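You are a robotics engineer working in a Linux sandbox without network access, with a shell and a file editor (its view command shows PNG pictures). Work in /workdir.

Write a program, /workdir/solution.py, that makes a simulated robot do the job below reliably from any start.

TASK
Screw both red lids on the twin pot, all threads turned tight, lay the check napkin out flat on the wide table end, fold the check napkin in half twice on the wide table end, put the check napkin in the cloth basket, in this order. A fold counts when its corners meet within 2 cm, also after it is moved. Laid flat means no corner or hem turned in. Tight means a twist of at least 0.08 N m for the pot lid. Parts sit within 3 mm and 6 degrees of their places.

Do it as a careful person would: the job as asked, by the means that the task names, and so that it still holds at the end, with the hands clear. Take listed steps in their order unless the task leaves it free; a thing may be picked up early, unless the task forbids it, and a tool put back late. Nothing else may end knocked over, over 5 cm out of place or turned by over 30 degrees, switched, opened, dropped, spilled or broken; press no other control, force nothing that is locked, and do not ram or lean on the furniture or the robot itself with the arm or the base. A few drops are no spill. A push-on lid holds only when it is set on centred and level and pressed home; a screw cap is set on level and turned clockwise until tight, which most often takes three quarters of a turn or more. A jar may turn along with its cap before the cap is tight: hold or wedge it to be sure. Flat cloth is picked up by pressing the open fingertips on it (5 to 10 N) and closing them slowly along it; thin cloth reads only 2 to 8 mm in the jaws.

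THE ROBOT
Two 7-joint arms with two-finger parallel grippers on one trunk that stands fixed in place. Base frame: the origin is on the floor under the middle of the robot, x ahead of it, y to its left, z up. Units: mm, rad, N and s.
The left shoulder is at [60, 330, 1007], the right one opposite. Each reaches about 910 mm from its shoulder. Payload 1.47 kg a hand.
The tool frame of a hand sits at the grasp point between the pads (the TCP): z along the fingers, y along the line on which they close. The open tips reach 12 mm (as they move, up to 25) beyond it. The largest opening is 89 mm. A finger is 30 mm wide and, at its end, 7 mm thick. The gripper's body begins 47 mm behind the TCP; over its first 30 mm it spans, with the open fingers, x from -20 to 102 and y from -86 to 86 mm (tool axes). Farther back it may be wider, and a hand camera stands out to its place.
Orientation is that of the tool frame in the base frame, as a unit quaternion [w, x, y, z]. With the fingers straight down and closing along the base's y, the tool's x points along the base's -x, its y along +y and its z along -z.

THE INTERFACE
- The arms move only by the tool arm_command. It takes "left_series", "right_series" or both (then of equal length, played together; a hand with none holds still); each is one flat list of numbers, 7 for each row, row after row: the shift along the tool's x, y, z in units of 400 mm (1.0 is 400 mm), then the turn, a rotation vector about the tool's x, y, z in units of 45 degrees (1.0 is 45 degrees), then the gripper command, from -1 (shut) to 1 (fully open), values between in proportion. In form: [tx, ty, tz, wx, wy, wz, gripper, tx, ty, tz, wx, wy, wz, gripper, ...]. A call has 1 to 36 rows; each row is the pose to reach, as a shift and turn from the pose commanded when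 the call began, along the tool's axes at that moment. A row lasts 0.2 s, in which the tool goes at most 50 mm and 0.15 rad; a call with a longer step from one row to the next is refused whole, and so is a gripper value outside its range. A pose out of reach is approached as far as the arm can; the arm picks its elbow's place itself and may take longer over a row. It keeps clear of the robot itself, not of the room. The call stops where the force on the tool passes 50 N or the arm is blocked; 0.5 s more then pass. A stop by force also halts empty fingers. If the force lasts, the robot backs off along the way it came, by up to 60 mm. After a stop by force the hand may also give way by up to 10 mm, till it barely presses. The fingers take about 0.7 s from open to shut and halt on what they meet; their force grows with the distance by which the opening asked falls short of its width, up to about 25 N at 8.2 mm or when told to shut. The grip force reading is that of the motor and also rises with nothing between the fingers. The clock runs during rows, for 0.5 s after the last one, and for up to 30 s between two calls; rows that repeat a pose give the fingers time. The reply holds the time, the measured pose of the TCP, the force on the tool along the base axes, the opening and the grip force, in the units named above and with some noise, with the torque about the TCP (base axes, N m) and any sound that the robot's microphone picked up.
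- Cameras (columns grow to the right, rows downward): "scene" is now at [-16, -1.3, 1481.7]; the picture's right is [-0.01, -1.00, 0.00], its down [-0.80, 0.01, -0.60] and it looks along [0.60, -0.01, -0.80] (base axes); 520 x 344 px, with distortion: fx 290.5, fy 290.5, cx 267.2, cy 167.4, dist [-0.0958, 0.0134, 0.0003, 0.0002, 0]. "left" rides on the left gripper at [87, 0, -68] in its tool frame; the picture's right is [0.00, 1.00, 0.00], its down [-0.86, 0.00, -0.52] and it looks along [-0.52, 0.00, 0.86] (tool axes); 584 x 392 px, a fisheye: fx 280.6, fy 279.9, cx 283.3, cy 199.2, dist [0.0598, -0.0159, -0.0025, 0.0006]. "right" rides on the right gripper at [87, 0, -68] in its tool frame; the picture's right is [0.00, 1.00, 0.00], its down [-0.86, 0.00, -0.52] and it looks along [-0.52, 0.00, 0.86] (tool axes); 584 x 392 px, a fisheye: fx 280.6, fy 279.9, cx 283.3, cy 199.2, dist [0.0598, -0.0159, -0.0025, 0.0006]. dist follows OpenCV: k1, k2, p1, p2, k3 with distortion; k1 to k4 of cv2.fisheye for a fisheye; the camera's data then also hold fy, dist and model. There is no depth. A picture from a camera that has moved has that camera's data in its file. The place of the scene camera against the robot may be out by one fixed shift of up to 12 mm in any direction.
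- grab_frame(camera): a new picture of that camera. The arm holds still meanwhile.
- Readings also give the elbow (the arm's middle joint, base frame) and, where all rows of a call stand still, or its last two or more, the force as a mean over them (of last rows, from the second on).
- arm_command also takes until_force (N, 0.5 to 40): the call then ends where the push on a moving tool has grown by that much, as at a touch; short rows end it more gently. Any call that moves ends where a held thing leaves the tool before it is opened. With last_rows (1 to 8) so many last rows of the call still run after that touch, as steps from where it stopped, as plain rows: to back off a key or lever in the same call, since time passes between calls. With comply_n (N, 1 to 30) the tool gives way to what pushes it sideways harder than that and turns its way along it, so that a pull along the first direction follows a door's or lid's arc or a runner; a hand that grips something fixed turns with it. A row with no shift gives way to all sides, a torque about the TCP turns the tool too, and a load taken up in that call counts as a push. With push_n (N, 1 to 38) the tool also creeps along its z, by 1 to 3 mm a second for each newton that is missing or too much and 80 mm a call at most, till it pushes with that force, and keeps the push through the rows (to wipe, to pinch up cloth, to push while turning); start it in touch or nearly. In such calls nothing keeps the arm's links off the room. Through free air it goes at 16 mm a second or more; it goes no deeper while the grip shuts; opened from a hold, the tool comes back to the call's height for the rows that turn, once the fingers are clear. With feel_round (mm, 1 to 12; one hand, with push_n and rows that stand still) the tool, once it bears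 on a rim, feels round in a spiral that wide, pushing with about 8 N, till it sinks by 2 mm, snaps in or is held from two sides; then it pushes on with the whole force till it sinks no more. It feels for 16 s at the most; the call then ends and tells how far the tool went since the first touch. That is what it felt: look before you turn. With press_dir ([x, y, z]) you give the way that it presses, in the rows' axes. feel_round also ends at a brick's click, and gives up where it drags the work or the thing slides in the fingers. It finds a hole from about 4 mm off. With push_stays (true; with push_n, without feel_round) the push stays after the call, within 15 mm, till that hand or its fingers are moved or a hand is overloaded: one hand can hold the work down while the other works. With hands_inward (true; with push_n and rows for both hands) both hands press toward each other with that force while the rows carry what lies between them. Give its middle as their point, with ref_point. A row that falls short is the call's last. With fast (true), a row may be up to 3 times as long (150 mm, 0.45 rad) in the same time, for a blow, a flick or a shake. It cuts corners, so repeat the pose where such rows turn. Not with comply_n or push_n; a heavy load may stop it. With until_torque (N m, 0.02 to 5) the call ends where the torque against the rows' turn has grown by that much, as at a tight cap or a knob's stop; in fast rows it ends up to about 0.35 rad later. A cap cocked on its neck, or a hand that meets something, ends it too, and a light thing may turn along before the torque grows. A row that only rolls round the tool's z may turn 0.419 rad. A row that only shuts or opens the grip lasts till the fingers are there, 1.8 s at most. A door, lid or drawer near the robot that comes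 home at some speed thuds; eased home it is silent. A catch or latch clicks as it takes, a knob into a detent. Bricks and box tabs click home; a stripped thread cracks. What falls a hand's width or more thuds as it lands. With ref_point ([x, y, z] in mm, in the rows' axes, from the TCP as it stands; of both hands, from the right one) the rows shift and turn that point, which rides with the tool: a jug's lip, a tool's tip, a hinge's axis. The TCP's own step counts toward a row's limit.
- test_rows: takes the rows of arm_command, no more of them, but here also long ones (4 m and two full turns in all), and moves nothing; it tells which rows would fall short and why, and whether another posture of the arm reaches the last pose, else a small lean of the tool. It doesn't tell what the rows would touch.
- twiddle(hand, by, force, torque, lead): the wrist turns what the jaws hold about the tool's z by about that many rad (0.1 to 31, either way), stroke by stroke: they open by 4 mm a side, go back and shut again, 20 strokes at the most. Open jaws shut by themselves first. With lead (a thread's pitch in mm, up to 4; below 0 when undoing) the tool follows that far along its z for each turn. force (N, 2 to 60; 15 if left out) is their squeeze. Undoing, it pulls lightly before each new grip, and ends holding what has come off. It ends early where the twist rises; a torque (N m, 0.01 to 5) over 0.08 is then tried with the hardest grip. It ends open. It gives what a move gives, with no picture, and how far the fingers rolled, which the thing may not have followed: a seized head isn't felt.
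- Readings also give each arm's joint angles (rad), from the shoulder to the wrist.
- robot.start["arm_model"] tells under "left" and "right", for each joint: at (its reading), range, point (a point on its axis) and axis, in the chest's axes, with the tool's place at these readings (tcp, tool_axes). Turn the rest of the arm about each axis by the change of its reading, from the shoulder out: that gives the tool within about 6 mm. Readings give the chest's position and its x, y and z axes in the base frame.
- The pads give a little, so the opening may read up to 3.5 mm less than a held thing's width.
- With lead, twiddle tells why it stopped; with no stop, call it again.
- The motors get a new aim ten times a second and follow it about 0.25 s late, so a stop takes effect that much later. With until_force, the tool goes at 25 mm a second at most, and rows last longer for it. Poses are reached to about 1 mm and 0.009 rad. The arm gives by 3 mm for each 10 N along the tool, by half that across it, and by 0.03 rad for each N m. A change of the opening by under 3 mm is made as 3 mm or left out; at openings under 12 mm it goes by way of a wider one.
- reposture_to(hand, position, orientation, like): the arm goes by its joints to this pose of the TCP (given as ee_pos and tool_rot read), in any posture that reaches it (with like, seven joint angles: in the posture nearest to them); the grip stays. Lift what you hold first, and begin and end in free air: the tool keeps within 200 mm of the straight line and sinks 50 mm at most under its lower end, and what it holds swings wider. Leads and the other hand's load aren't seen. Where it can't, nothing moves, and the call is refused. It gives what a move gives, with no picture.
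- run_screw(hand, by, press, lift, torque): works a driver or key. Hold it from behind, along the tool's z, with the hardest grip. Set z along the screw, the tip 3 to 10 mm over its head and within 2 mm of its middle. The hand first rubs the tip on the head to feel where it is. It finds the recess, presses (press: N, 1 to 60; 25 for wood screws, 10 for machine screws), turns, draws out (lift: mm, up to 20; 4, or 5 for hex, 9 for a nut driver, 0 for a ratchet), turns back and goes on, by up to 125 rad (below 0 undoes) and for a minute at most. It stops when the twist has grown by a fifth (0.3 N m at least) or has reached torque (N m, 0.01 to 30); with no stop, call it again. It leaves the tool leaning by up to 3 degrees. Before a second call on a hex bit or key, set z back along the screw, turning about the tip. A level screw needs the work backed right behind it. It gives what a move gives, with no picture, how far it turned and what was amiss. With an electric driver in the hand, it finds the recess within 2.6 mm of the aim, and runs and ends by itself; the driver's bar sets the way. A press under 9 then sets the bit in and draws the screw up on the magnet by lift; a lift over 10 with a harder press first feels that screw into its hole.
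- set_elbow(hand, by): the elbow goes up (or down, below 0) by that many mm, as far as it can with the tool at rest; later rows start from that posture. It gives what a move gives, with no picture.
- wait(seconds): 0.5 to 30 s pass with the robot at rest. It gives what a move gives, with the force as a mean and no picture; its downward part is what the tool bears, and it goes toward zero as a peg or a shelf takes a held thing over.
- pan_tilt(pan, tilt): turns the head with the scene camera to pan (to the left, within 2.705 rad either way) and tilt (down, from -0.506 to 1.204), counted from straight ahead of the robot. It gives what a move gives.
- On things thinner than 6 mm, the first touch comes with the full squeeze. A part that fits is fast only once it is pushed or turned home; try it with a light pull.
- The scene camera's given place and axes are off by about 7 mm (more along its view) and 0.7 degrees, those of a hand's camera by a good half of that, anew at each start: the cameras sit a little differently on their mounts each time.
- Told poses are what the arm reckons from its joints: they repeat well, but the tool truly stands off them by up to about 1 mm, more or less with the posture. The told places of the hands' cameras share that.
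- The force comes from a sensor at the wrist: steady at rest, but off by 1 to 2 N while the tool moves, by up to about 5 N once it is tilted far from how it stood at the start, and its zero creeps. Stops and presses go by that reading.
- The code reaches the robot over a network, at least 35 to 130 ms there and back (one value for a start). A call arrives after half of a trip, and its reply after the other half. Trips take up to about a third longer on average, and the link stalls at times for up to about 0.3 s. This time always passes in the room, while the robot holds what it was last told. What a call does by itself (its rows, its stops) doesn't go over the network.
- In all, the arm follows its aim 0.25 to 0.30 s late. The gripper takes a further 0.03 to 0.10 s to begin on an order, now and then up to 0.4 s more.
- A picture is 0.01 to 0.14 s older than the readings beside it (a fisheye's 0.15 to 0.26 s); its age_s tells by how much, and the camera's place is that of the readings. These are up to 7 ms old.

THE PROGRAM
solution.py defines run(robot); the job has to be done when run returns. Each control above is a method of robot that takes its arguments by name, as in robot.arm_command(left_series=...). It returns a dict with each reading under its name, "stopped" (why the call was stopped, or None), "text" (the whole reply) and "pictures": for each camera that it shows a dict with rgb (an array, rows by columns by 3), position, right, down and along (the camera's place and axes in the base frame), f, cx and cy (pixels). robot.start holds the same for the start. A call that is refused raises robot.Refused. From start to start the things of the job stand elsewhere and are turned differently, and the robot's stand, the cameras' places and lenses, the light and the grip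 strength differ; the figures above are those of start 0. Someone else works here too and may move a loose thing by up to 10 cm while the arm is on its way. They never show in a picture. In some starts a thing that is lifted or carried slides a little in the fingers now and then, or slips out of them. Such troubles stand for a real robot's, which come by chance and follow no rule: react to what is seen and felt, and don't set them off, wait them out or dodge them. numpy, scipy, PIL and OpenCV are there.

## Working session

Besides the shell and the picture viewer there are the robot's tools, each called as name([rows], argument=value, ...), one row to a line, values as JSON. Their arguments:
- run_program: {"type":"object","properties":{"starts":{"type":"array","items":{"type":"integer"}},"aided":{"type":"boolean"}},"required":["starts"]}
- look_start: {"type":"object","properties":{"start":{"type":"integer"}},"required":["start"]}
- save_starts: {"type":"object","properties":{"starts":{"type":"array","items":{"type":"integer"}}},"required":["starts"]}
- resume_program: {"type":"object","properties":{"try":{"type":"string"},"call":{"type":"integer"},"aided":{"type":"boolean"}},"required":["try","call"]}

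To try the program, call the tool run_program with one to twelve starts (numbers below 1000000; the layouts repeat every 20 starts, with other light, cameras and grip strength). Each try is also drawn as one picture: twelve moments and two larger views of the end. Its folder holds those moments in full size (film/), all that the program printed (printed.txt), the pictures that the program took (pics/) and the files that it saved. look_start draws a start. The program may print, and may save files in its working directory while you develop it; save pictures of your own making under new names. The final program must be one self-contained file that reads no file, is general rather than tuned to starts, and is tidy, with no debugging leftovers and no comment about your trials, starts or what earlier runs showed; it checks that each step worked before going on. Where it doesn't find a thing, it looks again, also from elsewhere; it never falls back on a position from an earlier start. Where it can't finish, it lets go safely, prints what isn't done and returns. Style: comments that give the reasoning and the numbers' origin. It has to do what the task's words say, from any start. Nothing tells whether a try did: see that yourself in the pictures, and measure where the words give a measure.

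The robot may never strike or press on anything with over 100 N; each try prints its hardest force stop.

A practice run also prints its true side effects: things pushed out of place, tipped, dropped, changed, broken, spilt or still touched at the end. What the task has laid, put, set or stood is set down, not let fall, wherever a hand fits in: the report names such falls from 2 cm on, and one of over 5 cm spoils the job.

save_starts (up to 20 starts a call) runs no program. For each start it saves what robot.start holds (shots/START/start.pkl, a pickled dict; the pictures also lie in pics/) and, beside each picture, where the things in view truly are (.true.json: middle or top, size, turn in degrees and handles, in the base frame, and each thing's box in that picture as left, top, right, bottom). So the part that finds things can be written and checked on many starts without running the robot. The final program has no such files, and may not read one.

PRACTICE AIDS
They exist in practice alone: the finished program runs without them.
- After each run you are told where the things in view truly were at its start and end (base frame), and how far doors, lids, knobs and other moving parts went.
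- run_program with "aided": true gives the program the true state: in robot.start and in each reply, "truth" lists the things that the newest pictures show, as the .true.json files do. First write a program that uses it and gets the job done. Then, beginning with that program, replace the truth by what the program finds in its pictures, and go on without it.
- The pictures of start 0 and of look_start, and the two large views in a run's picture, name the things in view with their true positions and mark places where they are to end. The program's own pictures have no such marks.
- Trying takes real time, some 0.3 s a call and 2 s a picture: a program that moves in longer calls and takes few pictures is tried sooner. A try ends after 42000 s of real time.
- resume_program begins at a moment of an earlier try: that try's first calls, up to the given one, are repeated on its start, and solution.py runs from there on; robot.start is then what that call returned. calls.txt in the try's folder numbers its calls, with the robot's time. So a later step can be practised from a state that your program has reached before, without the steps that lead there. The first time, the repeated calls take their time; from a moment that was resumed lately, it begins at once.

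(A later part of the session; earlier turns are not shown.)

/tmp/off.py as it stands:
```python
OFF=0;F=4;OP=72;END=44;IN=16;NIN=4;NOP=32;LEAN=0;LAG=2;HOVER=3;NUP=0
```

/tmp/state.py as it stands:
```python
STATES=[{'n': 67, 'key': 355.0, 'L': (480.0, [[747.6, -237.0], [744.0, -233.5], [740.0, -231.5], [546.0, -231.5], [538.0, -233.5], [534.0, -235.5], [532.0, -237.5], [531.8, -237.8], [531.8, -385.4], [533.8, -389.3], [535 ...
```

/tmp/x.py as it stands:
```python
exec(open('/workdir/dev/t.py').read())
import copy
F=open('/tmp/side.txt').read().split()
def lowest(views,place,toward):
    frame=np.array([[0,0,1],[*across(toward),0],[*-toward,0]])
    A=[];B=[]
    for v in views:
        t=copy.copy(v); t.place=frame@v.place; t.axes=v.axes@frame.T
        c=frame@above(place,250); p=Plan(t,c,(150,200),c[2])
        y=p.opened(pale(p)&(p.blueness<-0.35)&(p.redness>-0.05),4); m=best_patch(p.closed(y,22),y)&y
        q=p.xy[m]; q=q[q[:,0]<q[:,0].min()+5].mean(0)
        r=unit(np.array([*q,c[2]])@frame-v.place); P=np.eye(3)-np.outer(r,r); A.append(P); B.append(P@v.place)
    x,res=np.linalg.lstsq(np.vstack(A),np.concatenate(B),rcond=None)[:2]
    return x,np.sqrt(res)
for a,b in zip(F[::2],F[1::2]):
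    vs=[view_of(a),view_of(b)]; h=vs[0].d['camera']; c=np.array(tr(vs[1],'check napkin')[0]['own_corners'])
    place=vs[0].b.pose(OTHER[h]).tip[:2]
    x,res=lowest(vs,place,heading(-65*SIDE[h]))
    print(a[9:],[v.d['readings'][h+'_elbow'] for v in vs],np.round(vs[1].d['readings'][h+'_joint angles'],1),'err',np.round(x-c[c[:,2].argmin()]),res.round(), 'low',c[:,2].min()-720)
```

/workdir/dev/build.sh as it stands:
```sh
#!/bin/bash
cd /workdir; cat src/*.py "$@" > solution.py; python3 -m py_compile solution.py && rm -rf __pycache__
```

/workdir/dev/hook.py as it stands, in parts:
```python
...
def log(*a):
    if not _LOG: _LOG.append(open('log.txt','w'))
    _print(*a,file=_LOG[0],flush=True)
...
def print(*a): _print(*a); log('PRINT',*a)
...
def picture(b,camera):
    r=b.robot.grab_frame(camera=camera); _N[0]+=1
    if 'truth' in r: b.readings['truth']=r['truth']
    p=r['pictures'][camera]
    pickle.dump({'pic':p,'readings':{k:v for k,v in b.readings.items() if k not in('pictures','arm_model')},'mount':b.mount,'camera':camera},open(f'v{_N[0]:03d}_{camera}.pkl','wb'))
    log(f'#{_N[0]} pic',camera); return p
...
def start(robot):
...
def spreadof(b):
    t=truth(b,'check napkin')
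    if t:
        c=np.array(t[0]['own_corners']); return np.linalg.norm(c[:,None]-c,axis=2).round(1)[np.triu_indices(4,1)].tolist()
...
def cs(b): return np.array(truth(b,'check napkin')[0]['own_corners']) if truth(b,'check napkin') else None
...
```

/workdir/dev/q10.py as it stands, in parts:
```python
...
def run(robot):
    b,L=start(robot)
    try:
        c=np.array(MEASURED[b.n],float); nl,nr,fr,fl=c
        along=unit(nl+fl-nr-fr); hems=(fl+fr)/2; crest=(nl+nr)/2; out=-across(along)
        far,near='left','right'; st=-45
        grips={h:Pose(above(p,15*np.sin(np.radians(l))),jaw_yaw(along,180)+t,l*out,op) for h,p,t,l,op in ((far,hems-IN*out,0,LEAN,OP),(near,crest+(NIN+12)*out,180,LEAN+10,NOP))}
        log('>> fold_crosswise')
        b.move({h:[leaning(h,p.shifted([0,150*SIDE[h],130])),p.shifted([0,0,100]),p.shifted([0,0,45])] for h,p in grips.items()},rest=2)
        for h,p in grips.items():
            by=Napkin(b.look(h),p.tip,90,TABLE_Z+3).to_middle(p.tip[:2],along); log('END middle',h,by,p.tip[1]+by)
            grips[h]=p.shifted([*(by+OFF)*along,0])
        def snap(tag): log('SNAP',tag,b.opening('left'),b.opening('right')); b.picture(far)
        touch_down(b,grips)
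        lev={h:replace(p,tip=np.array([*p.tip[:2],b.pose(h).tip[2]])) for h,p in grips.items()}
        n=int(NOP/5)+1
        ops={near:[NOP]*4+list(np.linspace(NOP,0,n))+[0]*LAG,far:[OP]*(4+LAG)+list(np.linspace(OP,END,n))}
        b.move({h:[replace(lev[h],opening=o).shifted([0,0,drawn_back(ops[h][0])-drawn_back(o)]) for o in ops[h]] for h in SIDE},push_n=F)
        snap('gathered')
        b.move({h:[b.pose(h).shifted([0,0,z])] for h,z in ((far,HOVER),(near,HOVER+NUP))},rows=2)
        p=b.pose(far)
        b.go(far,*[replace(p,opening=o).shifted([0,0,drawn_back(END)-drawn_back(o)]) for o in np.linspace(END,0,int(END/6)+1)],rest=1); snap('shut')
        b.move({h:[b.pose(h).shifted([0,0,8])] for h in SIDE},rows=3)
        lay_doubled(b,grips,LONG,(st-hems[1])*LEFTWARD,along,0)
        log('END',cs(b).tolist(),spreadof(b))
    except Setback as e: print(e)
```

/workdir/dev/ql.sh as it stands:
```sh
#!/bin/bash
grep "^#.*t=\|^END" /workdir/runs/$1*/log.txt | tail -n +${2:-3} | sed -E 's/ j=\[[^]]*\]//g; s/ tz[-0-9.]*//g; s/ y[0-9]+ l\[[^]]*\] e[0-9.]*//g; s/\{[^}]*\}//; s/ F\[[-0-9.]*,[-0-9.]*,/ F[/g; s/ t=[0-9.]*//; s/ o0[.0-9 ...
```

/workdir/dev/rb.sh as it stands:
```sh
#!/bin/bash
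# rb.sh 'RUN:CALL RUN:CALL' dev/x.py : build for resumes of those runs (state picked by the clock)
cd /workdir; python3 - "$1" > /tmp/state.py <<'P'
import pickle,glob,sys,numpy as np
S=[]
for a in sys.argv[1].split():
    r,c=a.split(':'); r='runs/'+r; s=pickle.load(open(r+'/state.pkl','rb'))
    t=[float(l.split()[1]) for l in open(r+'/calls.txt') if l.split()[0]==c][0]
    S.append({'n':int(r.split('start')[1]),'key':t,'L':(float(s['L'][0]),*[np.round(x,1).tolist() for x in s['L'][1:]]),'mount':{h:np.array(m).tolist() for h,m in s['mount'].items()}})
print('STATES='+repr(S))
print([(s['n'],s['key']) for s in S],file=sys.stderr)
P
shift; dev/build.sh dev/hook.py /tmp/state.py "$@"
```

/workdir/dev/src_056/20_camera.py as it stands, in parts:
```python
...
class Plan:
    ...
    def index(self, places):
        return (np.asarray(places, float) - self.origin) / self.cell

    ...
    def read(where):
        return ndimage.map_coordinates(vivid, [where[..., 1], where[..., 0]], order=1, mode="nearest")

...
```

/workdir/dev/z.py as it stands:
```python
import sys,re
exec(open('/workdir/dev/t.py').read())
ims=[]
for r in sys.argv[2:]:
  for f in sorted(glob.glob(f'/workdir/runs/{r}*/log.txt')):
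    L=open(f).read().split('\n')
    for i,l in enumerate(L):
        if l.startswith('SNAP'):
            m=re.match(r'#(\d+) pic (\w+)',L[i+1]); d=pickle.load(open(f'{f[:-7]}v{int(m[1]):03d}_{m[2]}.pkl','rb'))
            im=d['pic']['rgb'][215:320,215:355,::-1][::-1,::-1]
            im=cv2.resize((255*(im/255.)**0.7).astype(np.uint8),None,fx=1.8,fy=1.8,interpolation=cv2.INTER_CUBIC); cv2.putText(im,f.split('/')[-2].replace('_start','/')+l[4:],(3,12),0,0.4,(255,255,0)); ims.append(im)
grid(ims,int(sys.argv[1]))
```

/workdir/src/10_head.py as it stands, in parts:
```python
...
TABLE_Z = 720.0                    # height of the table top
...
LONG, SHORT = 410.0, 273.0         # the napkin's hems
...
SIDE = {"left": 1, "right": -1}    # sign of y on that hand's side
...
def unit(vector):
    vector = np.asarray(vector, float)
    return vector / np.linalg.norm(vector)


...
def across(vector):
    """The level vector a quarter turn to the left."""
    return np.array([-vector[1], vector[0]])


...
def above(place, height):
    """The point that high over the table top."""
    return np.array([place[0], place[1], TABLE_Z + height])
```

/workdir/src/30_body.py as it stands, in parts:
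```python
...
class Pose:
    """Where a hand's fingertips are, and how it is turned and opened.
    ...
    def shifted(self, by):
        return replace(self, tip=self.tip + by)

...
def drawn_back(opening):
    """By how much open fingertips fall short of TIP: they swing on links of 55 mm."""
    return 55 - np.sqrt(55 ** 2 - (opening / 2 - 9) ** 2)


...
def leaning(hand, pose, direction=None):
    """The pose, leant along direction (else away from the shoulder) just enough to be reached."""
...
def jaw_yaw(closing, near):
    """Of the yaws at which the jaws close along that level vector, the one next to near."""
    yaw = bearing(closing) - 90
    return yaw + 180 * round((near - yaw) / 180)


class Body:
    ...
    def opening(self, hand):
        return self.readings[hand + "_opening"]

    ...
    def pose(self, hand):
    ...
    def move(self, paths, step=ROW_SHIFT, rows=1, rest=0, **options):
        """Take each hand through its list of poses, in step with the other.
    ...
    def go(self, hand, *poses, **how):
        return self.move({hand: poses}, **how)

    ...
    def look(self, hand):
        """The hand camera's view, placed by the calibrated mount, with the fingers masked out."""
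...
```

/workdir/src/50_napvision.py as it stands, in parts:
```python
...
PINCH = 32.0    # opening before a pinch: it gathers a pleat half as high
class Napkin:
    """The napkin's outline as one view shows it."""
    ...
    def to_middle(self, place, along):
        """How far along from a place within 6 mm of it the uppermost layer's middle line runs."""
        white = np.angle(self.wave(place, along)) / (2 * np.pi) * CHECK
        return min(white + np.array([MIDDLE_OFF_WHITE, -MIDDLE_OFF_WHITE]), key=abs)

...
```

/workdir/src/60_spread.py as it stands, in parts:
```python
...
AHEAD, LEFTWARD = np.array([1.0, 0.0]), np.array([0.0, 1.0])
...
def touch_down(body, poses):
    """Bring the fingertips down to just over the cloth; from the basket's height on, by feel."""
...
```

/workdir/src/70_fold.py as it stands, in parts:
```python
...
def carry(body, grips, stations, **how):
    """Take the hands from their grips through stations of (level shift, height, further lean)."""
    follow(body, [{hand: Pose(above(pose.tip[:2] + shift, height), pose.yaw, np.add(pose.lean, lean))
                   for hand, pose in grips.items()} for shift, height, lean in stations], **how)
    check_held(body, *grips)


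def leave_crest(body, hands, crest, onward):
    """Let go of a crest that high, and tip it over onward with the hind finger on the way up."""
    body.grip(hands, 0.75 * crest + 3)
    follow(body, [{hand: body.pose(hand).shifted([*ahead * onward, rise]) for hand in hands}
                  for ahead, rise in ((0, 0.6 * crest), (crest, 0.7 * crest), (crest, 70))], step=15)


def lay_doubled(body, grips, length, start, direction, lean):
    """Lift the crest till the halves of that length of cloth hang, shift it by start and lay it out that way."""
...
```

View /tmp/m.png

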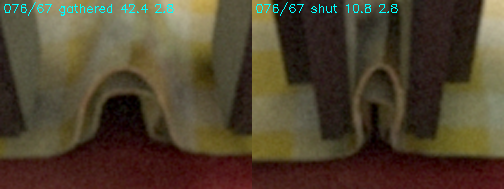

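```bash
cd /workdir; for r in 062 063 064 065; do echo == $r; dev/ql.sh $r 3 | cut -c1-170 | head -14; done; grep -h STROKES runs/065*/*.py 2>/dev/null | head -2; ls runs/065*/ | head -20
```

```text
== 062
#3 L[628.5,36.9,-6.7] op88.8 F[0.8] R[529.5,36.4,-4.6] op88.8 F[0.0] | [[638,246,721],[646,-170,721],[645,-173,722],[641,239,721]] top730
#4 L[629.2,36.3,-11.4] op88.4 F[4.6] R[531.5,37.6,-8.5] op86.8 F[6.7] | [[639,244,721],[641,-170,721],[639,-172,722],[642,237,721]] top729
#5 L[630.2,36.5,-4.2] op66.0 F[5.7] R[531.8,39.2,-2.2] op66.0 F[7.4] | [[649,231,721],[642,-159,721],[640,-161,722],[650,225,721]] top743
#7 L[630.0,36.5,0.9] op32.8 F[6.1] R[530.1,38.1,3.0] op32.4 F[5.1] | [[646,217,721],[645,-143,721],[643,-145,722],[647,210,721]] top750
#9 L[629.5,36.1,1.6] op13.2 F[4.9] R[530.0,37.3,3.4] op12.8 F[5.3] | [[641,209,721],[643,-134,721],[642,-135,722],[643,202,721]] top756
#11 L[628.5,36.0,1.2] op3.2 F[5.5] R[529.7,36.9,3.3] op8.4 F[5.2] | [[638,209,721],[645,-131,721],[645,-131,722],[641,199,721]] top757
#13 L[628,37,39] op3.2 F[0.2] R[528,36,40] op2.8 F[0.0] | [[641,205,721],[641,-119,721],[640,-118,722],[645,194,721]] top795
#15 L[628.5,36.3,2.4] op3.2 F[0.5] R[531.0,37.1,6.3] op2.8 F[3.1] | [[640,209,721],[639,-126,721],[639,-127,722],[643,199,721]] top758
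#16 L[628.6,35.8,-5.8] op88.0 F[0.6] R[531.7,36.3,-5.0] op87.6 F[0.1] | [[634,235,721],[636,-150,721],[636,-151,722],[637,226,721]] top748
#17 L[629,36,24] op88.0 F[0.8] R[532,36,25] op87.6 F[-0.1] | [[634,235,721],[636,-150,721],[636,-151,722],[637,226,721]] top749
#19 L[628,37,42] op59.6 F[0.9] R[528,37,44] op59.6 F[0.1] | [[634,235,721],[636,-150,721],[636,-151,722],[637,226,721]] top749
#20 L[628.1,37.1,1.1] op59.6 F[0.9] R[528.6,36.4,4.2] op59.6 F[0.2] | [[634,235,721],[636,-150,721],[636,-151,722],[637,226,721]] top749
#21 L[628.6,36.8,-2.5] op59.6 F[3.6] R[529.5,36.5,-0.2] op60.0 F[2.4] | [[634,235,721],[636,-150,721],[636,-151,722],[637,226,721]] top748
#22 L[629.0,36.3,0.7] op37.6 F[3.5] R[530.0,35.6,3.1] op35.6 F[3.5] | [[642,226,721],[638,-141,721],[636,-142,722],[646,216,721]] top755
== 063
#3 L[629.1,37.0,-7.2] op88.8 F[0.8] R[528.9,36.0,-4.1] op88.8 F[0.2] | [[638,246,721],[646,-170,721],[645,-173,722],[641,239,721]] top730
#4 L[628.0,36.0,1.2] op3.6 F[5.3] R[529.3,37.2,3.2] op8.0 F[4.5] | [[640,207,721],[645,-132,721],[644,-132,722],[643,198,721]] top756
#5 L[627.0,36.9,5.2] op3.6 F[0.7] R[527.8,36.2,7.9] op6.4 F[-0.2] | [[640,206,721],[646,-131,721],[645,-131,722],[643,198,721]] top761
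#8 L[627,-32,185] op3.6 F[0.6] R[529,-33,184] op6.4 F[-0.2] | [[613,-11,721],[647,-44,737],[650,-49,739],[643,-22,740]] top941
#9 L[627.1,187.8,5.6] op3.6 F[0.8] R[527.6,188.3,6.5] op6.4 F[-0.1] | [[615,4,721],[648,21,721],[647,20,724],[631,41,722]] top762
#10 L[627.0,187.5,5.5] op36.4 F[0.4] R[527.9,188.2,6.7] op36.4 F[-0.1] | [[615,4,721],[648,21,721],[648,20,724],[632,41,722]] top756
#11 L[627,232,75] op36.4 F[0.3] R[527,233,77] op36.4 F[-0.2] | [[615,4,721],[648,21,721],[647,20,724],[631,41,722]] top747
#12 L[626,362,125] op36.4 F[0.6] R[527,102,127] op36.4 F[0.2] | [[615,4,721],[648,21,721],[647,20,724],[631,41,722]] top747
END [[615.0, 4.0, 721.0], [648.0, 21.0, 721.0], [647.0, 20.0, 724.0], [631.0, 41.0, 722.0]] [37.1, 35.9, 40.3, 3.3, 26.3, 26.5]
== 064
#3 L[627.9,36.9,-6.8] op88.8 F[0.6] R[528.7,36.1,-4.4] op88.8 F[0.1] | [[638,246,721],[646,-170,721],[645,-173,722],[641,239,721]] top730
#5 R[530.1,36.2,-1.4] op63.2 F[3.4] | [[630,244,721],[637,-168,721],[635,-170,723],[633,238,721]] top742
#7 L[629.5,36.0,-3.2] op62.8 F[6.1] R[528.2,36.6,-1.2] op62.8 F[3.1] | [[642,232,721],[646,-158,721],[645,-160,722],[644,226,721]] top746
#9 L[626.3,37.7,1.7] op9.6 F[2.9] R[525.8,35.4,3.4] op10.8 F[2.6] | [[642,210,721],[650,-131,721],[649,-132,722],[644,203,721]] top750
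#11 L[626.8,37.0,8.9] op9.6 F[0.5] R[525.9,36.1,10.3] op10.8 F[-0.1] | [[641,212,721],[650,-131,721],[649,-132,722],[643,205,721]] top758
#12 L[628,-32,185] op9.6 F[0.6] R[528,-33,185] op10.8 F[-0.1] | [[621,-2,721],[622,-47,723],[647,-42,737],[644,-14,728]] top933
#13 L[626.6,188.1,5.9] op9.6 F[0.8] R[528.3,187.4,6.5] op10.8 F[0.2] | [[609,12,721],[613,3,724],[640,16,723],[631,31,725]] top755
#14 L[626.5,188.1,5.9] op36.4 F[0.6] R[528.1,187.4,6.3] op36.8 F[0.1] | [[610,12,721],[614,3,724],[641,15,724],[631,30,726]] top753
#15 L[626,233,77] op36.4 F[0.0] R[528,232,76] op36.8 F[-0.1] | [[610,12,721],[614,3,724],[641,16,725],[631,30,726]] top747
END [[610.0, 12.0, 721.0], [614.0, 3.0, 724.0], [641.0, 16.0, 725.0], [631.0, 30.0, 726.0]] [10.3, 31.5, 28.1, 30.0, 32.0, 17.2]
== 065
#3 L[627.7,36.7,6.2] op32.0 F[0.8] R[527.5,36.9,7.1] op32.0 F[0.0] | [[638,246,721],[646,-170,721],[645,-173,722],[641,239,721]] top729
#4 L[628.9,37.1,1.4] op12.8 F[3.5] R[530.1,36.7,3.3] op13.6 F[5.1] | [[639,236,721],[647,-163,721],[646,-163,722],[641,230,721]] top733
#6 L[626.8,36.6,-2.8] op66.4 F[0.7] R[528.0,35.7,-0.5] op66.4 F[0.1] | [[638,236,721],[647,-163,721],[647,-163,722],[640,230,721]] top736
#7 L[629.9,36.7,0.8] op34.8 F[5.8] R[530.3,37.2,3.1] op34.4 F[5.1] | [[640,224,721],[645,-152,721],[647,-149,722],[642,217,721]] top754
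#9 L[627.2,37.4,1.8] op14.8 F[3.5] R[527.5,36.7,3.3] op14.0 F[4.0] | [[633,214,721],[644,-140,721],[645,-138,722],[636,207,721]] top756
#11 L[627.9,36.5,1.3] op2.8 F[3.8] R[528.5,36.5,3.3] op8.4 F[4.0] | [[633,213,721],[642,-139,721],[648,-132,723],[638,201,721]] top758
#13 L[627.2,36.7,6.3] op2.8 F[0.9] R[527.5,35.3,8.8] op8.0 F[-0.1] | [[634,213,721],[642,-139,721],[648,-131,723],[639,201,721]] top763
#14 L[627,-33,187] op2.8 F[0.5] R[529,-34,187] op8.0 F[0.0] | [[652,-31,726],[640,-47,725],[659,-43,742],[661,-23,747]] top943
#15 L[630.2,190.2,9.2] op3.2 F[6.0] R[527.9,189.7,6.3] op8.0 F[1.2] | [[657,16,721],[644,12,721],[659,24,723],[659,49,727]] top766
#16 L[629.6,190.6,10.5] op34.0 F[0.5] R[527.7,189.4,5.9] op34.0 F[0.0] | [[658,18,721],[645,13,721],[660,26,724],[665,44,727]] top764
#17 L[628,233,76] op34.0 F[0.5] R[527,232,75] op34.0 F[-0.1] | [[658,18,721],[645,13,721],[660,26,724],[665,44,727]] top746
END [[658.0, 18.0, 721.0], [645.0, 13.0, 721.0], [660.0, 26.0, 724.0], [665.0, 44.0, 727.0]] [13.9, 8.8, 27.6, 20.1, 37.4, 18.9]
OFF=0;F=4;STROKES=[(32,14),(66,36),(36,16),(16,0)]
        for k,(a,c) in enumerate(STROKES):
calls.txt
film
film.png
log.txt
pics
printed.txt
solution.py
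v005_left.pkl
v008_left.pkl
v010_left.pkl
v012_left.pkl
```

```bash
cd /workdir
echo 'OFF=1;F=4;OP=60;END=46;IN=16;NIN=4;NOP=28;LEAN=0;LAG=2;HOVER=2;NUP=8' > /tmp/off.py; dev/rb.sh '060_start67:164' /tmp/off.py dev/q10.py
```

```text
[(67, 355.0)]
```

resume_program(try="060_start67", call=164, aided=true)

```text
start 67: the program ran to its end; ended at 390 s after 15 calls; force stops 0; side effects: none; picture: runs/077_start67/film.png
truly, at the start (base frame, mm): twin pot middle [690.0, -310.0, 759.0], turned -90.0 degrees; pot lid middle [585.0, -265.0, 731.0], turned -90.0 degrees; pot lid middle [585.0, -355.0, 731.0], turned -90.0 degrees; check napkin middle [681.0, 20.0, 739.0], its own corners [[618.0, 74.0, 724.0], [660.0, -60.0, 731.0], [633.0, -91.0, 738.0], [725.0, 94.0, 721.0]], 30% lying open; wide table end top [665.0, 0.0, 720.0], turned 90.0 degrees; cloth basket top [643.0, 409.0, 724.0], turned -89.0 degrees; dish cloth middle [581.0, -601.0, 723.0], its own corners [[644.0, -657.0, 721.0], [645.0, -650.0, 723.0], [642.0, -650.0, 724.0], [639.0, -655.0, 725.0]], 27% lying open; cloth basket middle [643.0, 409.0, 737.0], turned -89.0 degrees; food container middle [760.0, -590.0, 746.0], turned 94.0 degrees
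truly, at the end (base frame, mm): twin pot middle [692.0, -311.0, 759.0], turned -94.0 degrees; pot lid middle [695.0, -270.0, 790.0], turned -98.0 degrees; check napkin middle [587.0, 117.0, 723.0], its own corners [[650.0, 14.0, 721.0], [666.0, 26.0, 721.0], [665.0, 25.0, 724.0], [659.0, 38.0, 724.0]], 26% lying open; wide table end top [665.0, 0.0, 720.0], turned 90.0 degrees; cloth basket top [643.0, 409.0, 724.0], turned -89.0 degrees; cloth basket middle [643.0, 409.0, 737.0], turned -89.0 degrees; pastry brush middle [795.0, 540.0, 726.0], turned -94.0 degrees; wide bowl middle [1012.0, 123.0, 761.0], turned 90.0 degrees; ribbed bowl middle [1020.0, 279.0, 761.0], turned 90.0 degrees; pastry wrapper middle [1048.0, 138.0, 730.0], its own corners [[1067.0, 118.0, 740.0], [1058.0, 161.0, 747.0], [1031.0, 157.0, 724.0], [1031.0, 112.0, 724.0]], 93% lying open
```

```bash
cd /workdir; dev/ql.sh 077 6; python3 dev/z.py 2 077
```

```text
#6 L[630.1,34.6,-0.2] op45.2 F[4.4] R[525.4,36.7,3.1] op3.6 F[4.4] | [[634,238,721],[636,-164,721],[634,-166,722],[636,231,721]] top737
#8 L[629.7,35.3,0.2] op44.8 F[3.4] R[524.8,36.1,10.1] op3.6 F[-0.2] | [[634,238,721],[637,-163,721],[635,-165,722],[636,231,721]] top741
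#9 L[628.6,35.3,1.4] op2.8 F[3.2] | [[649,222,721],[660,-142,721],[659,-143,722],[652,212,721]] top746
#11 L[628.7,35.1,8.6] op2.8 F[0.3] R[525,36,18] op3.6 F[-0.2] | [[649,222,721],[660,-141,721],[659,-143,722],[652,211,721]] top753
#12 L[629,-48,215] op2.8 F[0.7] R[523,-49,216] op3.6 F[0.0] | [[652,-33,742],[667,-52,759],[671,-56,761],[662,-29,762]] top961
#13 L[627.1,200.5,10.8] op2.8 F[3.5] R[521.0,202.2,8.5] op3.6 F[0.4] | [[650,14,721],[666,27,721],[665,25,725],[659,38,724]] top755
#14 L[627.1,202.1,8.5] op14.8 F[0.4] R[521.0,202.1,8.3] op14.4 F[0.1] | [[650,14,721],[666,26,721],[665,25,724],[660,38,723]] top755
#15 L[627,218,78] op14.8 F[0.3] R[521,218,78] op14.4 F[0.0] | [[650,14,721],[666,26,721],[665,25,724],[659,38,724]] top740
END [[650.0, 14.0, 721.0], [666.0, 26.0, 721.0], [665.0, 25.0, 724.0], [659.0, 38.0, 724.0]] [20.0, 18.8, 25.8, 3.3, 14.2, 14.3]
```

View /tmp/m.png

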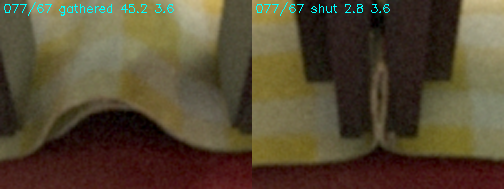

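```bash
cd /workdir
cat > dev/q11.py <<'E'
MEASURED={67:[[506, 242], [509, -173], [646, -173], [644, 249]],76:[[361, 345], [354, -70], [491, -73], [499, 347]]}
def run(robot):
    b,L=start(robot)
    try:
        c=np.array(MEASURED[b.n],float); nl,nr,fr,fl=c
        along=unit(nl+fl-nr-fr); hems=(fl+fr)/2; crest=(nl+nr)/2; out=-across(along)
        far,near='left','right'; st=-45
        grips={h:Pose(above(p,15*np.sin(np.radians(l))),jaw_yaw(along,180)+t,l*out,op) for h,p,t,l,op in ((far,hems+(12-IN)*out,0,LEAN,OP),(near,crest+(NIN+12)*out,180,LEAN+7,NOP))}
        log('>> fold_crosswise')
        b.move({h:[leaning(h,p.shifted([0,150*SIDE[h],130])),p.shifted([0,0,100]),p.shifted([0,0,45])] for h,p in grips.items()},rest=2)
        for h,p in grips.items():
            by=Napkin(b.look(h),p.tip,90,TABLE_Z+3).to_middle(p.tip[:2],along); log('END middle',h,round(p.tip[1]+by,1))
            grips[h]=p.shifted([*(by+OFF)*along,0])
        def snap(tag): log('SNAP',tag,b.opening('left'),b.opening('right')); b.picture(far)
        def close(h,F,op):
            p=replace(grips[h],tip=np.array([*grips[h].tip[:2],b.pose(h).tip[2]]))
            b.go(h,*[replace(p,opening=o) for o in [op]*4+list(np.linspace(op,0,int(op/5)+1))],push_n=F)
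        touch_down(b,grips)
        close(near,6,NOP)
        b.go(near,b.pose(near).shifted([0,0,NUP]),rows=3); snap('near')
        close(far,F,OP); snap('far')
        if b.opening(far)<3:
            p=grips[far].shifted([0,0,3])
            b.go(far,replace(b.pose(far),opening=16),replace(p.shifted([0,0,6]),opening=24),replace(p.shifted([0,0,4]),opening=60),replace(p.shifted([0,0,-3]),opening=60),rows=2,rest=1); snap('reopened')
            b.go(far,*[replace(p,opening=o).shifted([0,0,-drawn_back(o)]) for o in np.linspace(60,0,11)],rest=1); snap('again')
        b.move({h:[b.pose(h).shifted([0,0,8])] for h in SIDE},rows=3)
        lay_doubled(b,grips,LONG,(st-hems[1])*LEFTWARD,along,0)
        log('END',cs(b).tolist(),spreadof(b))
    except Setback as e: print(e)
E
echo 'OFF=1;F=3;OP=30;IN=10;NIN=3;NOP=32;LEAN=15;NUP=16' > /tmp/off.py; dev/rb.sh '060_start67:164' /tmp/off.py dev/q11.py
```

```text
[(67, 355.0)]
```

resume_program(try="060_start67", call=164, aided=true)

```text
start 67: the program ran to its end; ended at 431 s after 19 calls; force stops 0; side effects: none; picture: runs/078_start67/film.png
truly, at the start (base frame, mm): twin pot middle [690.0, -310.0, 759.0], turned -90.0 degrees; pot lid middle [585.0, -265.0, 731.0], turned -90.0 degrees; pot lid middle [585.0, -355.0, 731.0], turned -90.0 degrees; check napkin middle [681.0, 20.0, 739.0], its own corners [[618.0, 74.0, 724.0], [660.0, -60.0, 731.0], [633.0, -91.0, 738.0], [725.0, 94.0, 721.0]], 30% lying open; wide table end top [665.0, 0.0, 720.0], turned 90.0 degrees; cloth basket top [643.0, 409.0, 724.0], turned -89.0 degrees; dish cloth middle [581.0, -601.0, 723.0], its own corners [[644.0, -657.0, 721.0], [645.0, -650.0, 723.0], [642.0, -650.0, 724.0], [639.0, -655.0, 725.0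]], 27% lying open; cloth basket middle [643.0, 409.0, 737.0], turned -89.0 degrees; food container middle [760.0, -590.0, 746.0], turned 94.0 degrees
truly, at the end (base frame, mm): twin pot middle [692.0, -311.0, 759.0], turned -94.0 degrees; pot lid middle [695.0, -270.0, 790.0], turned -98.0 degrees; pot lid middle [690.0, -352.0, 790.0], turned -94.0 degrees; check napkin middle [584.0, 113.0, 724.0], its own corners [[651.0, 12.0, 721.0], [644.0, 7.0, 721.0], [660.0, 19.0, 723.0], [663.0, 37.0, 725.0]], 26% lying open; wide table end top [665.0, 0.0, 720.0], turned 90.0 degrees; cloth basket top [643.0, 409.0, 724.0], turned -89.0 degrees; cloth basket middle [643.0, 409.0, 737.0], turned -89.0 degrees; pastry brush middle [795.0, 540.0, 726.0], turned -94.0 degrees; wide bowl middle [1012.0, 123.0, 761.0], turned 90.0 degrees; ribbed bowl middle [1020.0, 279.0, 761.0], turned 90.0 degrees; pastry wrapper middle [1048.0, 138.0, 730.0], its own corners [[1067.0, 118.0, 740.0], [1058.0, 161.0, 747.0], [1031.0, 157.0, 724.0], [1031.0, 112.0, 724.0]], 93% lying open
```

```bash
cd /workdir; dev/ql.sh 078 6 | cut -c1-150; python3 dev/z.py 4 078
```

```text
#6 R[526.6,36.5,5.7] op3.6 F[6.4] | [[625,241,721],[630,-165,721],[628,-167,723],[627,235,721]] top737
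#7 R[526,36,18] op3.6 F[-0.2] | [[625,241,721],[630,-165,721],[628,-167,722],[627,235,721]] top747
#9 L[647.9,35.0,4.5] op2.0 F[2.8] | [[629,236,721],[631,-164,721],[642,-157,721],[632,227,721]] top746
#11 L[647.6,34.5,3.1] op60.0 F[0.5] | [[626,239,721],[636,-159,721],[645,-152,721],[629,232,721]] top746
#13 L[647.1,35.1,6.4] op2.4 F[0.3] | [[638,229,721],[637,-158,721],[652,-146,721],[646,214,721]] top748
#15 L[647.0,35.4,14.1] op2.4 F[0.6] R[525,36,26] op3.6 F[-0.1] | [[638,228,721],[637,-158,721],[653,-146,721],[646,213,721]] top755
#16 L[647,-48,218] op2.4 F[1.0] R[523,-47,219] op3.6 F[-0.2] | [[646,-32,739],[640,-57,740],[661,-55,756],[659,-29,761]] top958
#17 L[646.8,199.3,12.5] op2.4 F[4.1] R[522.0,201.0,10.5] op3.6 F[0.0] | [[651,12,721],[644,7,721],[660,19,724],[662,37,725]] top753
#18 L[646.8,200.2,11.4] op14.8 F[0.9] R[521.7,201.0,10.4] op14.4 F[0.1] | [[651,12,721],[644,7,721],[660,19,723],[663,37,725]] top755
#19 L[646,216,82] op14.4 F[0.9] R[522,218,81] op14.4 F[-0.2] | [[651,12,721],[644,7,721],[660,19,723],[663,37,725]] top747
END [[651.0, 12.0, 721.0], [644.0, 7.0, 721.0], [660.0, 19.0, 723.0], [663.0, 37.0, 725.0]] [8.6, 11.6, 28.0, 20.1, 35.7, 18.4]
```

View /tmp/m.png

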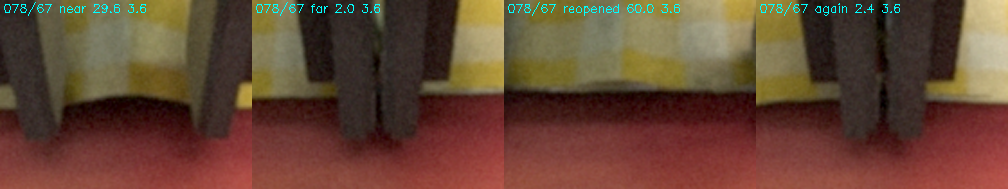

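```bash
cd /workdir
python3 - <<'E'
s=open('/workdir/dev/q11.py').read()
i=s.index("        touch_down(b,grips)"); j=s.index("        lay_doubled")
s=s[:i]+'''        touch_down(b,grips)
        lev={h:replace(p,tip=np.array([*p.tip[:2],b.pose(h).tip[2]])) for h,p in grips.items()}
        b.move({h:[replace(p,opening=p.opening*k) for k in [1]*PRE+list(np.linspace(1,0,ROWS))] for h,p in lev.items()},push_n=F)
        b.move({h:[b.pose(h).shifted([0,0,10])] for h in SIDE},rows=3,rest=1); snap('up')
'''+s[j:]
open('/workdir/dev/q12.py','w').write(s)
E
echo 'OFF=1;F=11;OP=32;IN=20;NIN=3;NOP=32;LEAN=15;PRE=6;ROWS=8' > /tmp/off.py; dev/rb.sh '060_start67:164' /tmp/off.py dev/q12.py
```

```text
[(67, 355.0)]
```

resume_program(try="060_start67", call=164, aided=true)

```text
start 67: the program ran to its end; ended at 385 s after 12 calls; force stops 0; side effects: none; picture: runs/079_start67/film.png
truly, at the start (base frame, mm): twin pot middle [690.0, -310.0, 759.0], turned -90.0 degrees; pot lid middle [585.0, -265.0, 731.0], turned -90.0 degrees; pot lid middle [585.0, -355.0, 731.0], turned -90.0 degrees; check napkin middle [681.0, 20.0, 739.0], its own corners [[618.0, 74.0, 724.0], [660.0, -60.0, 731.0], [633.0, -91.0, 738.0], [725.0, 94.0, 721.0]], 30% lying open; wide table end top [665.0, 0.0, 720.0], turned 90.0 degrees; cloth basket top [643.0, 409.0, 724.0], turned -89.0 degrees; dish cloth middle [581.0, -601.0, 723.0], its own corners [[644.0, -657.0, 721.0], [645.0, -650.0, 723.0], [642.0, -650.0, 724.0], [639.0, -655.0, 725.0]], 27% lying open; cloth basket middle [643.0, 409.0, 737.0], turned -89.0 degrees; food container middle [760.0, -590.0, 746.0], turned 94.0 degrees
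truly, at the end (base frame, mm): twin pot middle [692.0, -311.0, 759.0], turned -94.0 degrees; pot lid middle [695.0, -270.0, 790.0], turned -98.0 degrees; pot lid middle [690.0, -352.0, 790.0], turned -94.0 degrees; check napkin middle [579.0, 112.0, 723.0], its own corners [[645.0, 14.0, 721.0], [646.0, 11.0, 721.0], [644.0, 8.0, 725.0], [648.0, 27.0, 724.0]], 27% lying open; wide table end top [665.0, 0.0, 720.0], turned 90.0 degrees; cloth basket top [643.0, 409.0, 724.0], turned -89.0 degrees; cloth basket middle [643.0, 409.0, 737.0], turned -89.0 degrees; pastry brush middle [795.0, 540.0, 726.0], turned -94.0 degrees; wide bowl middle [1012.0, 123.0, 761.0], turned 90.0 degrees; ribbed bowl middle [1020.0, 279.0, 761.0], turned 90.0 degrees; pastry wrapper middle [1048.0, 138.0, 730.0], its own corners [[1067.0, 118.0, 740.0], [1058.0, 161.0, 747.0], [1031.0, 157.0, 724.0], [1031.0, 112.0, 724.0]], 93% lying open
```

```bash
cd /workdir; dev/ql.sh 079 6 | cut -c1-150
```

```text
#6 L[643.0,32.9,4.3] op2.8 F[13.0] R[530.1,37.7,5.3] op3.2 F[9.2] | [[656,226,721],[647,-158,721],[645,-159,722],[658,219,721]] top736
#7 L[640.3,34.6,5.4] op2.8 F[1.4] R[527.7,35.9,8.8] op3.2 F[-0.3] | [[656,225,721],[647,-157,721],[646,-158,722],[658,219,721]] top737
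#9 L[637,-48,218] op2.8 F[0.8] R[523,-47,218] op3.2 F[-0.1] | [[650,-31,741],[651,-47,744],[654,-51,747],[650,-30,749]] top950
#10 L[635.3,200.7,12.6] op2.8 F[1.7] R[519.8,202.5,12.4] op3.2 F[0.1] | [[645,14,721],[646,11,721],[644,8,725],[648,27,724]] top744
#11 L[635.3,201.2,12.6] op14.8 F[1.0] R[518.8,202.8,12.1] op15.2 F[0.0] | [[645,14,721],[646,11,721],[644,8,725],[648,27,724]] top745
#12 L[635,217,82] op14.8 F[1.1] R[519,219,83] op15.2 F[-0.3] | [[645,14,721],[646,11,721],[644,8,725],[648,27,724]] top741
END [[645.0, 14.0, 721.0], [646.0, 11.0, 721.0], [644.0, 8.0, 725.0], [648.0, 27.0, 724.0]] [3.2, 7.3, 13.7, 5.4, 16.4, 19.4]
```

```bash
cd /workdir
cat > /tmp/lay.py <<'E'
def lay_doubled(body, grips, length, start, direction, lean):
    crest, raised = PINCH / 2, max(pose.tip[2] for pose in grips.values()) - TABLE_Z
    depth = length / 2 - crest
    carry(body, grips, [(0, raised + depth + 28, 0), (start, raised + depth + 24, 0)], step=25, rest=2)
    for part in LAY:
        carry(body, grips, [(start + d * direction, raised + height, -l * direction) for d, height, l in part], step=16)
    leave_crest(body, grips, crest, direction)
E
echo 'OFF=-1.5;F=11;OP=32;IN=9;NIN=3;NOP=32;LEAN=15;PRE=6;ROWS=8;LAY=[[(55,179,0),(107,147,0),(211,38,0)],[(245,30,0)],[(272,28,0)],[(280,6,0)]]' > /tmp/off.py; dev/rb.sh '060_start67:164' /tmp/off.py /tmp/lay.py dev/q12.py
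```

```text
[(67, 355.0)]
```

resume_program(try="060_start67", call=164, aided=true)

```text
start 67: the program ran to its end; ended at 390 s after 15 calls; force stops 0; side effects: none; picture: runs/080_start67/film.png
truly, at the start (base frame, mm): twin pot middle [690.0, -310.0, 759.0], turned -90.0 degrees; pot lid middle [585.0, -265.0, 731.0], turned -90.0 degrees; pot lid middle [585.0, -355.0, 731.0], turned -90.0 degrees; check napkin middle [681.0, 20.0, 739.0], its own corners [[618.0, 74.0, 724.0], [660.0, -60.0, 731.0], [633.0, -91.0, 738.0], [725.0, 94.0, 721.0]], 30% lying open; wide table end top [665.0, 0.0, 720.0], turned 90.0 degrees; cloth basket top [643.0, 409.0, 724.0], turned -89.0 degrees; dish cloth middle [581.0, -601.0, 723.0], its own corners [[644.0, -657.0, 721.0], [645.0, -650.0, 723.0], [642.0, -650.0, 724.0], [639.0, -655.0, 725.0]], 27% lying open; cloth basket middle [643.0, 409.0, 737.0], turned -89.0 degrees; food container middle [760.0, -590.0, 746.0], turned 94.0 degrees
truly, at the end (base frame, mm): twin pot middle [692.0, -311.0, 759.0], turned -94.0 degrees; pot lid middle [695.0, -270.0, 790.0], turned -98.0 degrees; pot lid middle [690.0, -352.0, 790.0], turned -94.0 degrees; check napkin middle [548.0, 133.0, 724.0], its own corners [[499.0, 8.0, 721.0], [501.0, 8.0, 721.0], [640.0, 40.0, 721.0], [629.0, 60.0, 724.0]], 32% lying open; wide table end top [665.0, 0.0, 720.0], turned 90.0 degrees; cloth basket top [643.0, 409.0, 724.0], turned -89.0 degrees; cloth basket middle [643.0, 409.0, 737.0], turned -89.0 degrees; pastry brush middle [795.0, 540.0, 726.0], turned -94.0 degrees; ribbed bowl middle [1020.0, 279.0, 761.0], turned 90.0 degrees; wide bowl middle [1012.0, 123.0, 761.0], turned 90.0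 degrees; pastry wrapper middle [1048.0, 138.0, 730.0], its own corners [[1067.0, 118.0, 740.0], [1058.0, 161.0, 747.0], [1031.0, 157.0, 724.0], [1031.0, 112.0, 724.0]], 93% lying open
```

```bash
cd /workdir; dev/ql.sh 080 6 | cut -c1-150
```

```text
#6 L[654.4,29.2,4.3] op3.2 F[11.1] R[530.0,35.9,5.5] op2.8 F[12.0] | [[652,225,721],[647,-158,721],[645,-160,722],[654,219,721]] top737
#7 L[651.7,31.8,5.8] op2.8 F[1.7] R[527.3,33.0,7.9] op2.8 F[0.0] | [[649,225,721],[649,-156,721],[648,-157,722],[651,219,721]] top738
#9 L[647,-50,218] op1.6 F[0.8] R[523,-49,219] op2.8 F[-0.3] | [[523,1,721],[514,-57,721],[641,-45,747],[635,-41,744]] top949
#10 L[647,160,44] op1.6 F[0.9] R[520,161,43] op2.8 F[-0.4] | [[518,13,721],[518,-52,721],[647,-19,723],[633,5,728]] top774
#11 L[647,194,37] op1.6 F[0.9] R[520,195,36] op2.8 F[-0.3] | [[522,20,721],[510,-23,722],[644,10,721],[631,33,724]] top767
#12 L[646,221,34] op1.6 F[1.0] R[520,222,33] op2.8 F[-0.1] | [[515,17,721],[509,0,729],[643,36,721],[630,58,723]] top764
#13 L[646.7,229.1,13.2] op1.6 F[4.4] R[521.7,231.2,13.2] op3.2 F[1.4] | [[499,9,721],[501,8,721],[640,40,721],[629,60,723]] top746
#14 L[645.7,229.3,11.0] op14.8 F[1.0] R[521.9,230.8,12.0] op15.2 F[0.0] | [[499,8,721],[501,8,721],[640,40,721],[629,60,724]] top745
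#15 L[646,246,81] op14.8 F[0.7] R[522,247,82] op15.2 F[-0.2] | [[499,8,721],[501,8,721],[640,40,721],[629,60,724]] top745
END [[499.0, 8.0, 721.0], [501.0, 8.0, 721.0], [640.0, 40.0, 721.0], [629.0, 60.0, 724.0]] [2.0, 144.6, 140.0, 142.6, 138.2, 23.0]
```

```bash
cd /workdir; sed -i 's/IN=9;/IN=19;/' /tmp/off.py; dev/rb.sh '060_start67:164' /tmp/off.py /tmp/lay.py dev/q12.py
```

```text
[(67, 355.0)]
```

resume_program(try="060_start67", call=164, aided=true)

```text
start 67: the program ran to its end; ended at 391 s after 15 calls; force stops 0; side effects: none; picture: runs/081_start67/film.png
truly, at the start (base frame, mm): twin pot middle [690.0, -310.0, 759.0], turned -90.0 degrees; pot lid middle [585.0, -265.0, 731.0], turned -90.0 degrees; pot lid middle [585.0, -355.0, 731.0], turned -90.0 degrees; check napkin middle [681.0, 20.0, 739.0], its own corners [[618.0, 74.0, 724.0], [660.0, -60.0, 731.0], [633.0, -91.0, 738.0], [725.0, 94.0, 721.0]], 30% lying open; wide table end top [665.0, 0.0, 720.0], turned 90.0 degrees; cloth basket top [643.0, 409.0, 724.0], turned -89.0 degrees; dish cloth middle [581.0, -601.0, 723.0], its own corners [[644.0, -657.0, 721.0], [645.0, -650.0, 723.0], [642.0, -650.0, 724.0], [639.0, -655.0, 725.0]], 27% lying open; cloth basket middle [643.0, 409.0, 737.0], turned -89.0 degrees; food container middle [760.0, -590.0, 746.0], turned 94.0 degrees
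truly, at the end (base frame, mm): twin pot middle [692.0, -311.0, 759.0], turned -94.0 degrees; pot lid middle [695.0, -270.0, 790.0], turned -98.0 degrees; pot lid middle [690.0, -352.0, 790.0], turned -94.0 degrees; check napkin middle [579.0, 142.0, 723.0], its own corners [[645.0, 47.0, 722.0], [647.0, 40.0, 721.0], [644.0, 37.0, 722.0], [647.0, 55.0, 722.0]], 25% lying open; wide table end top [665.0, 0.0, 720.0], turned 90.0 degrees; cloth basket top [643.0, 409.0, 724.0], turned -89.0 degrees; cloth basket middle [643.0, 409.0, 737.0], turned -89.0 degrees; pastry brush middle [795.0, 540.0, 726.0], turned -94.0 degrees; ribbed bowl middle [1020.0, 279.0, 761.0], turned 90.0 degrees; wide bowl middle [1012.0, 123.0, 761.0], turned 90.0 degrees; pastry wrapper middle [1048.0, 138.0, 730.0], its own corners [[1067.0, 118.0, 740.0], [1058.0, 161.0, 747.0], [1031.0, 157.0, 724.0], [1031.0, 112.0, 724.0]], 93% lying open
```

```bash
cd /workdir; dev/ql.sh 081 6 | cut -c1-150
```

```text
#6 L[643.8,31.4,4.4] op2.8 F[10.6] R[530.0,37.1,5.8] op2.4 F[12.2] | [[655,226,721],[644,-159,721],[642,-160,722],[657,220,721]] top736
#7 L[641.1,32.5,5.8] op2.4 F[1.1] R[528.1,33.7,6.8] op2.4 F[-0.1] | [[651,225,721],[644,-159,721],[643,-160,722],[652,218,721]] top738
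#9 L[637,-51,219] op2.4 F[0.9] R[523,-50,219] op2.4 F[-0.1] | [[647,-37,741],[644,-55,741],[648,-59,745],[646,-36,748]] top948
#10 L[637,161,45] op2.4 F[0.7] R[521,161,43] op2.4 F[0.0] | [[645,-4,722],[645,-15,721],[644,-23,723],[647,6,721]] top774
#11 L[636,195,35] op2.4 F[0.8] R[521,196,36] op2.4 F[-0.1] | [[644,19,723],[647,11,721],[645,7,722],[646,27,722]] top765
#12 L[637,222,34] op2.4 F[0.7] R[521,222,33] op2.4 F[0.1] | [[644,44,723],[647,36,721],[646,33,722],[646,52,722]] top763
#13 L[636.0,229.2,11.7] op2.4 F[1.3] R[520.5,230.9,12.0] op2.4 F[1.6] | [[644,46,722],[646,40,721],[644,37,723],[646,54,722]] top741
#14 L[637.0,229.2,11.7] op15.6 F[1.0] R[520.0,230.6,11.4] op15.2 F[0.1] | [[645,47,722],[647,40,721],[644,37,722],[647,55,722]] top743
#15 L[637,246,82] op15.6 F[0.6] R[520,246,81] op15.2 F[-0.2] | [[645,47,722],[647,40,721],[644,37,722],[647,55,722]] top743
END [[645.0, 47.0, 722.0], [647.0, 40.0, 721.0], [644.0, 37.0, 722.0], [647.0, 55.0, 722.0]] [7.3, 10.0, 8.2, 4.4, 15.0, 18.2]
```

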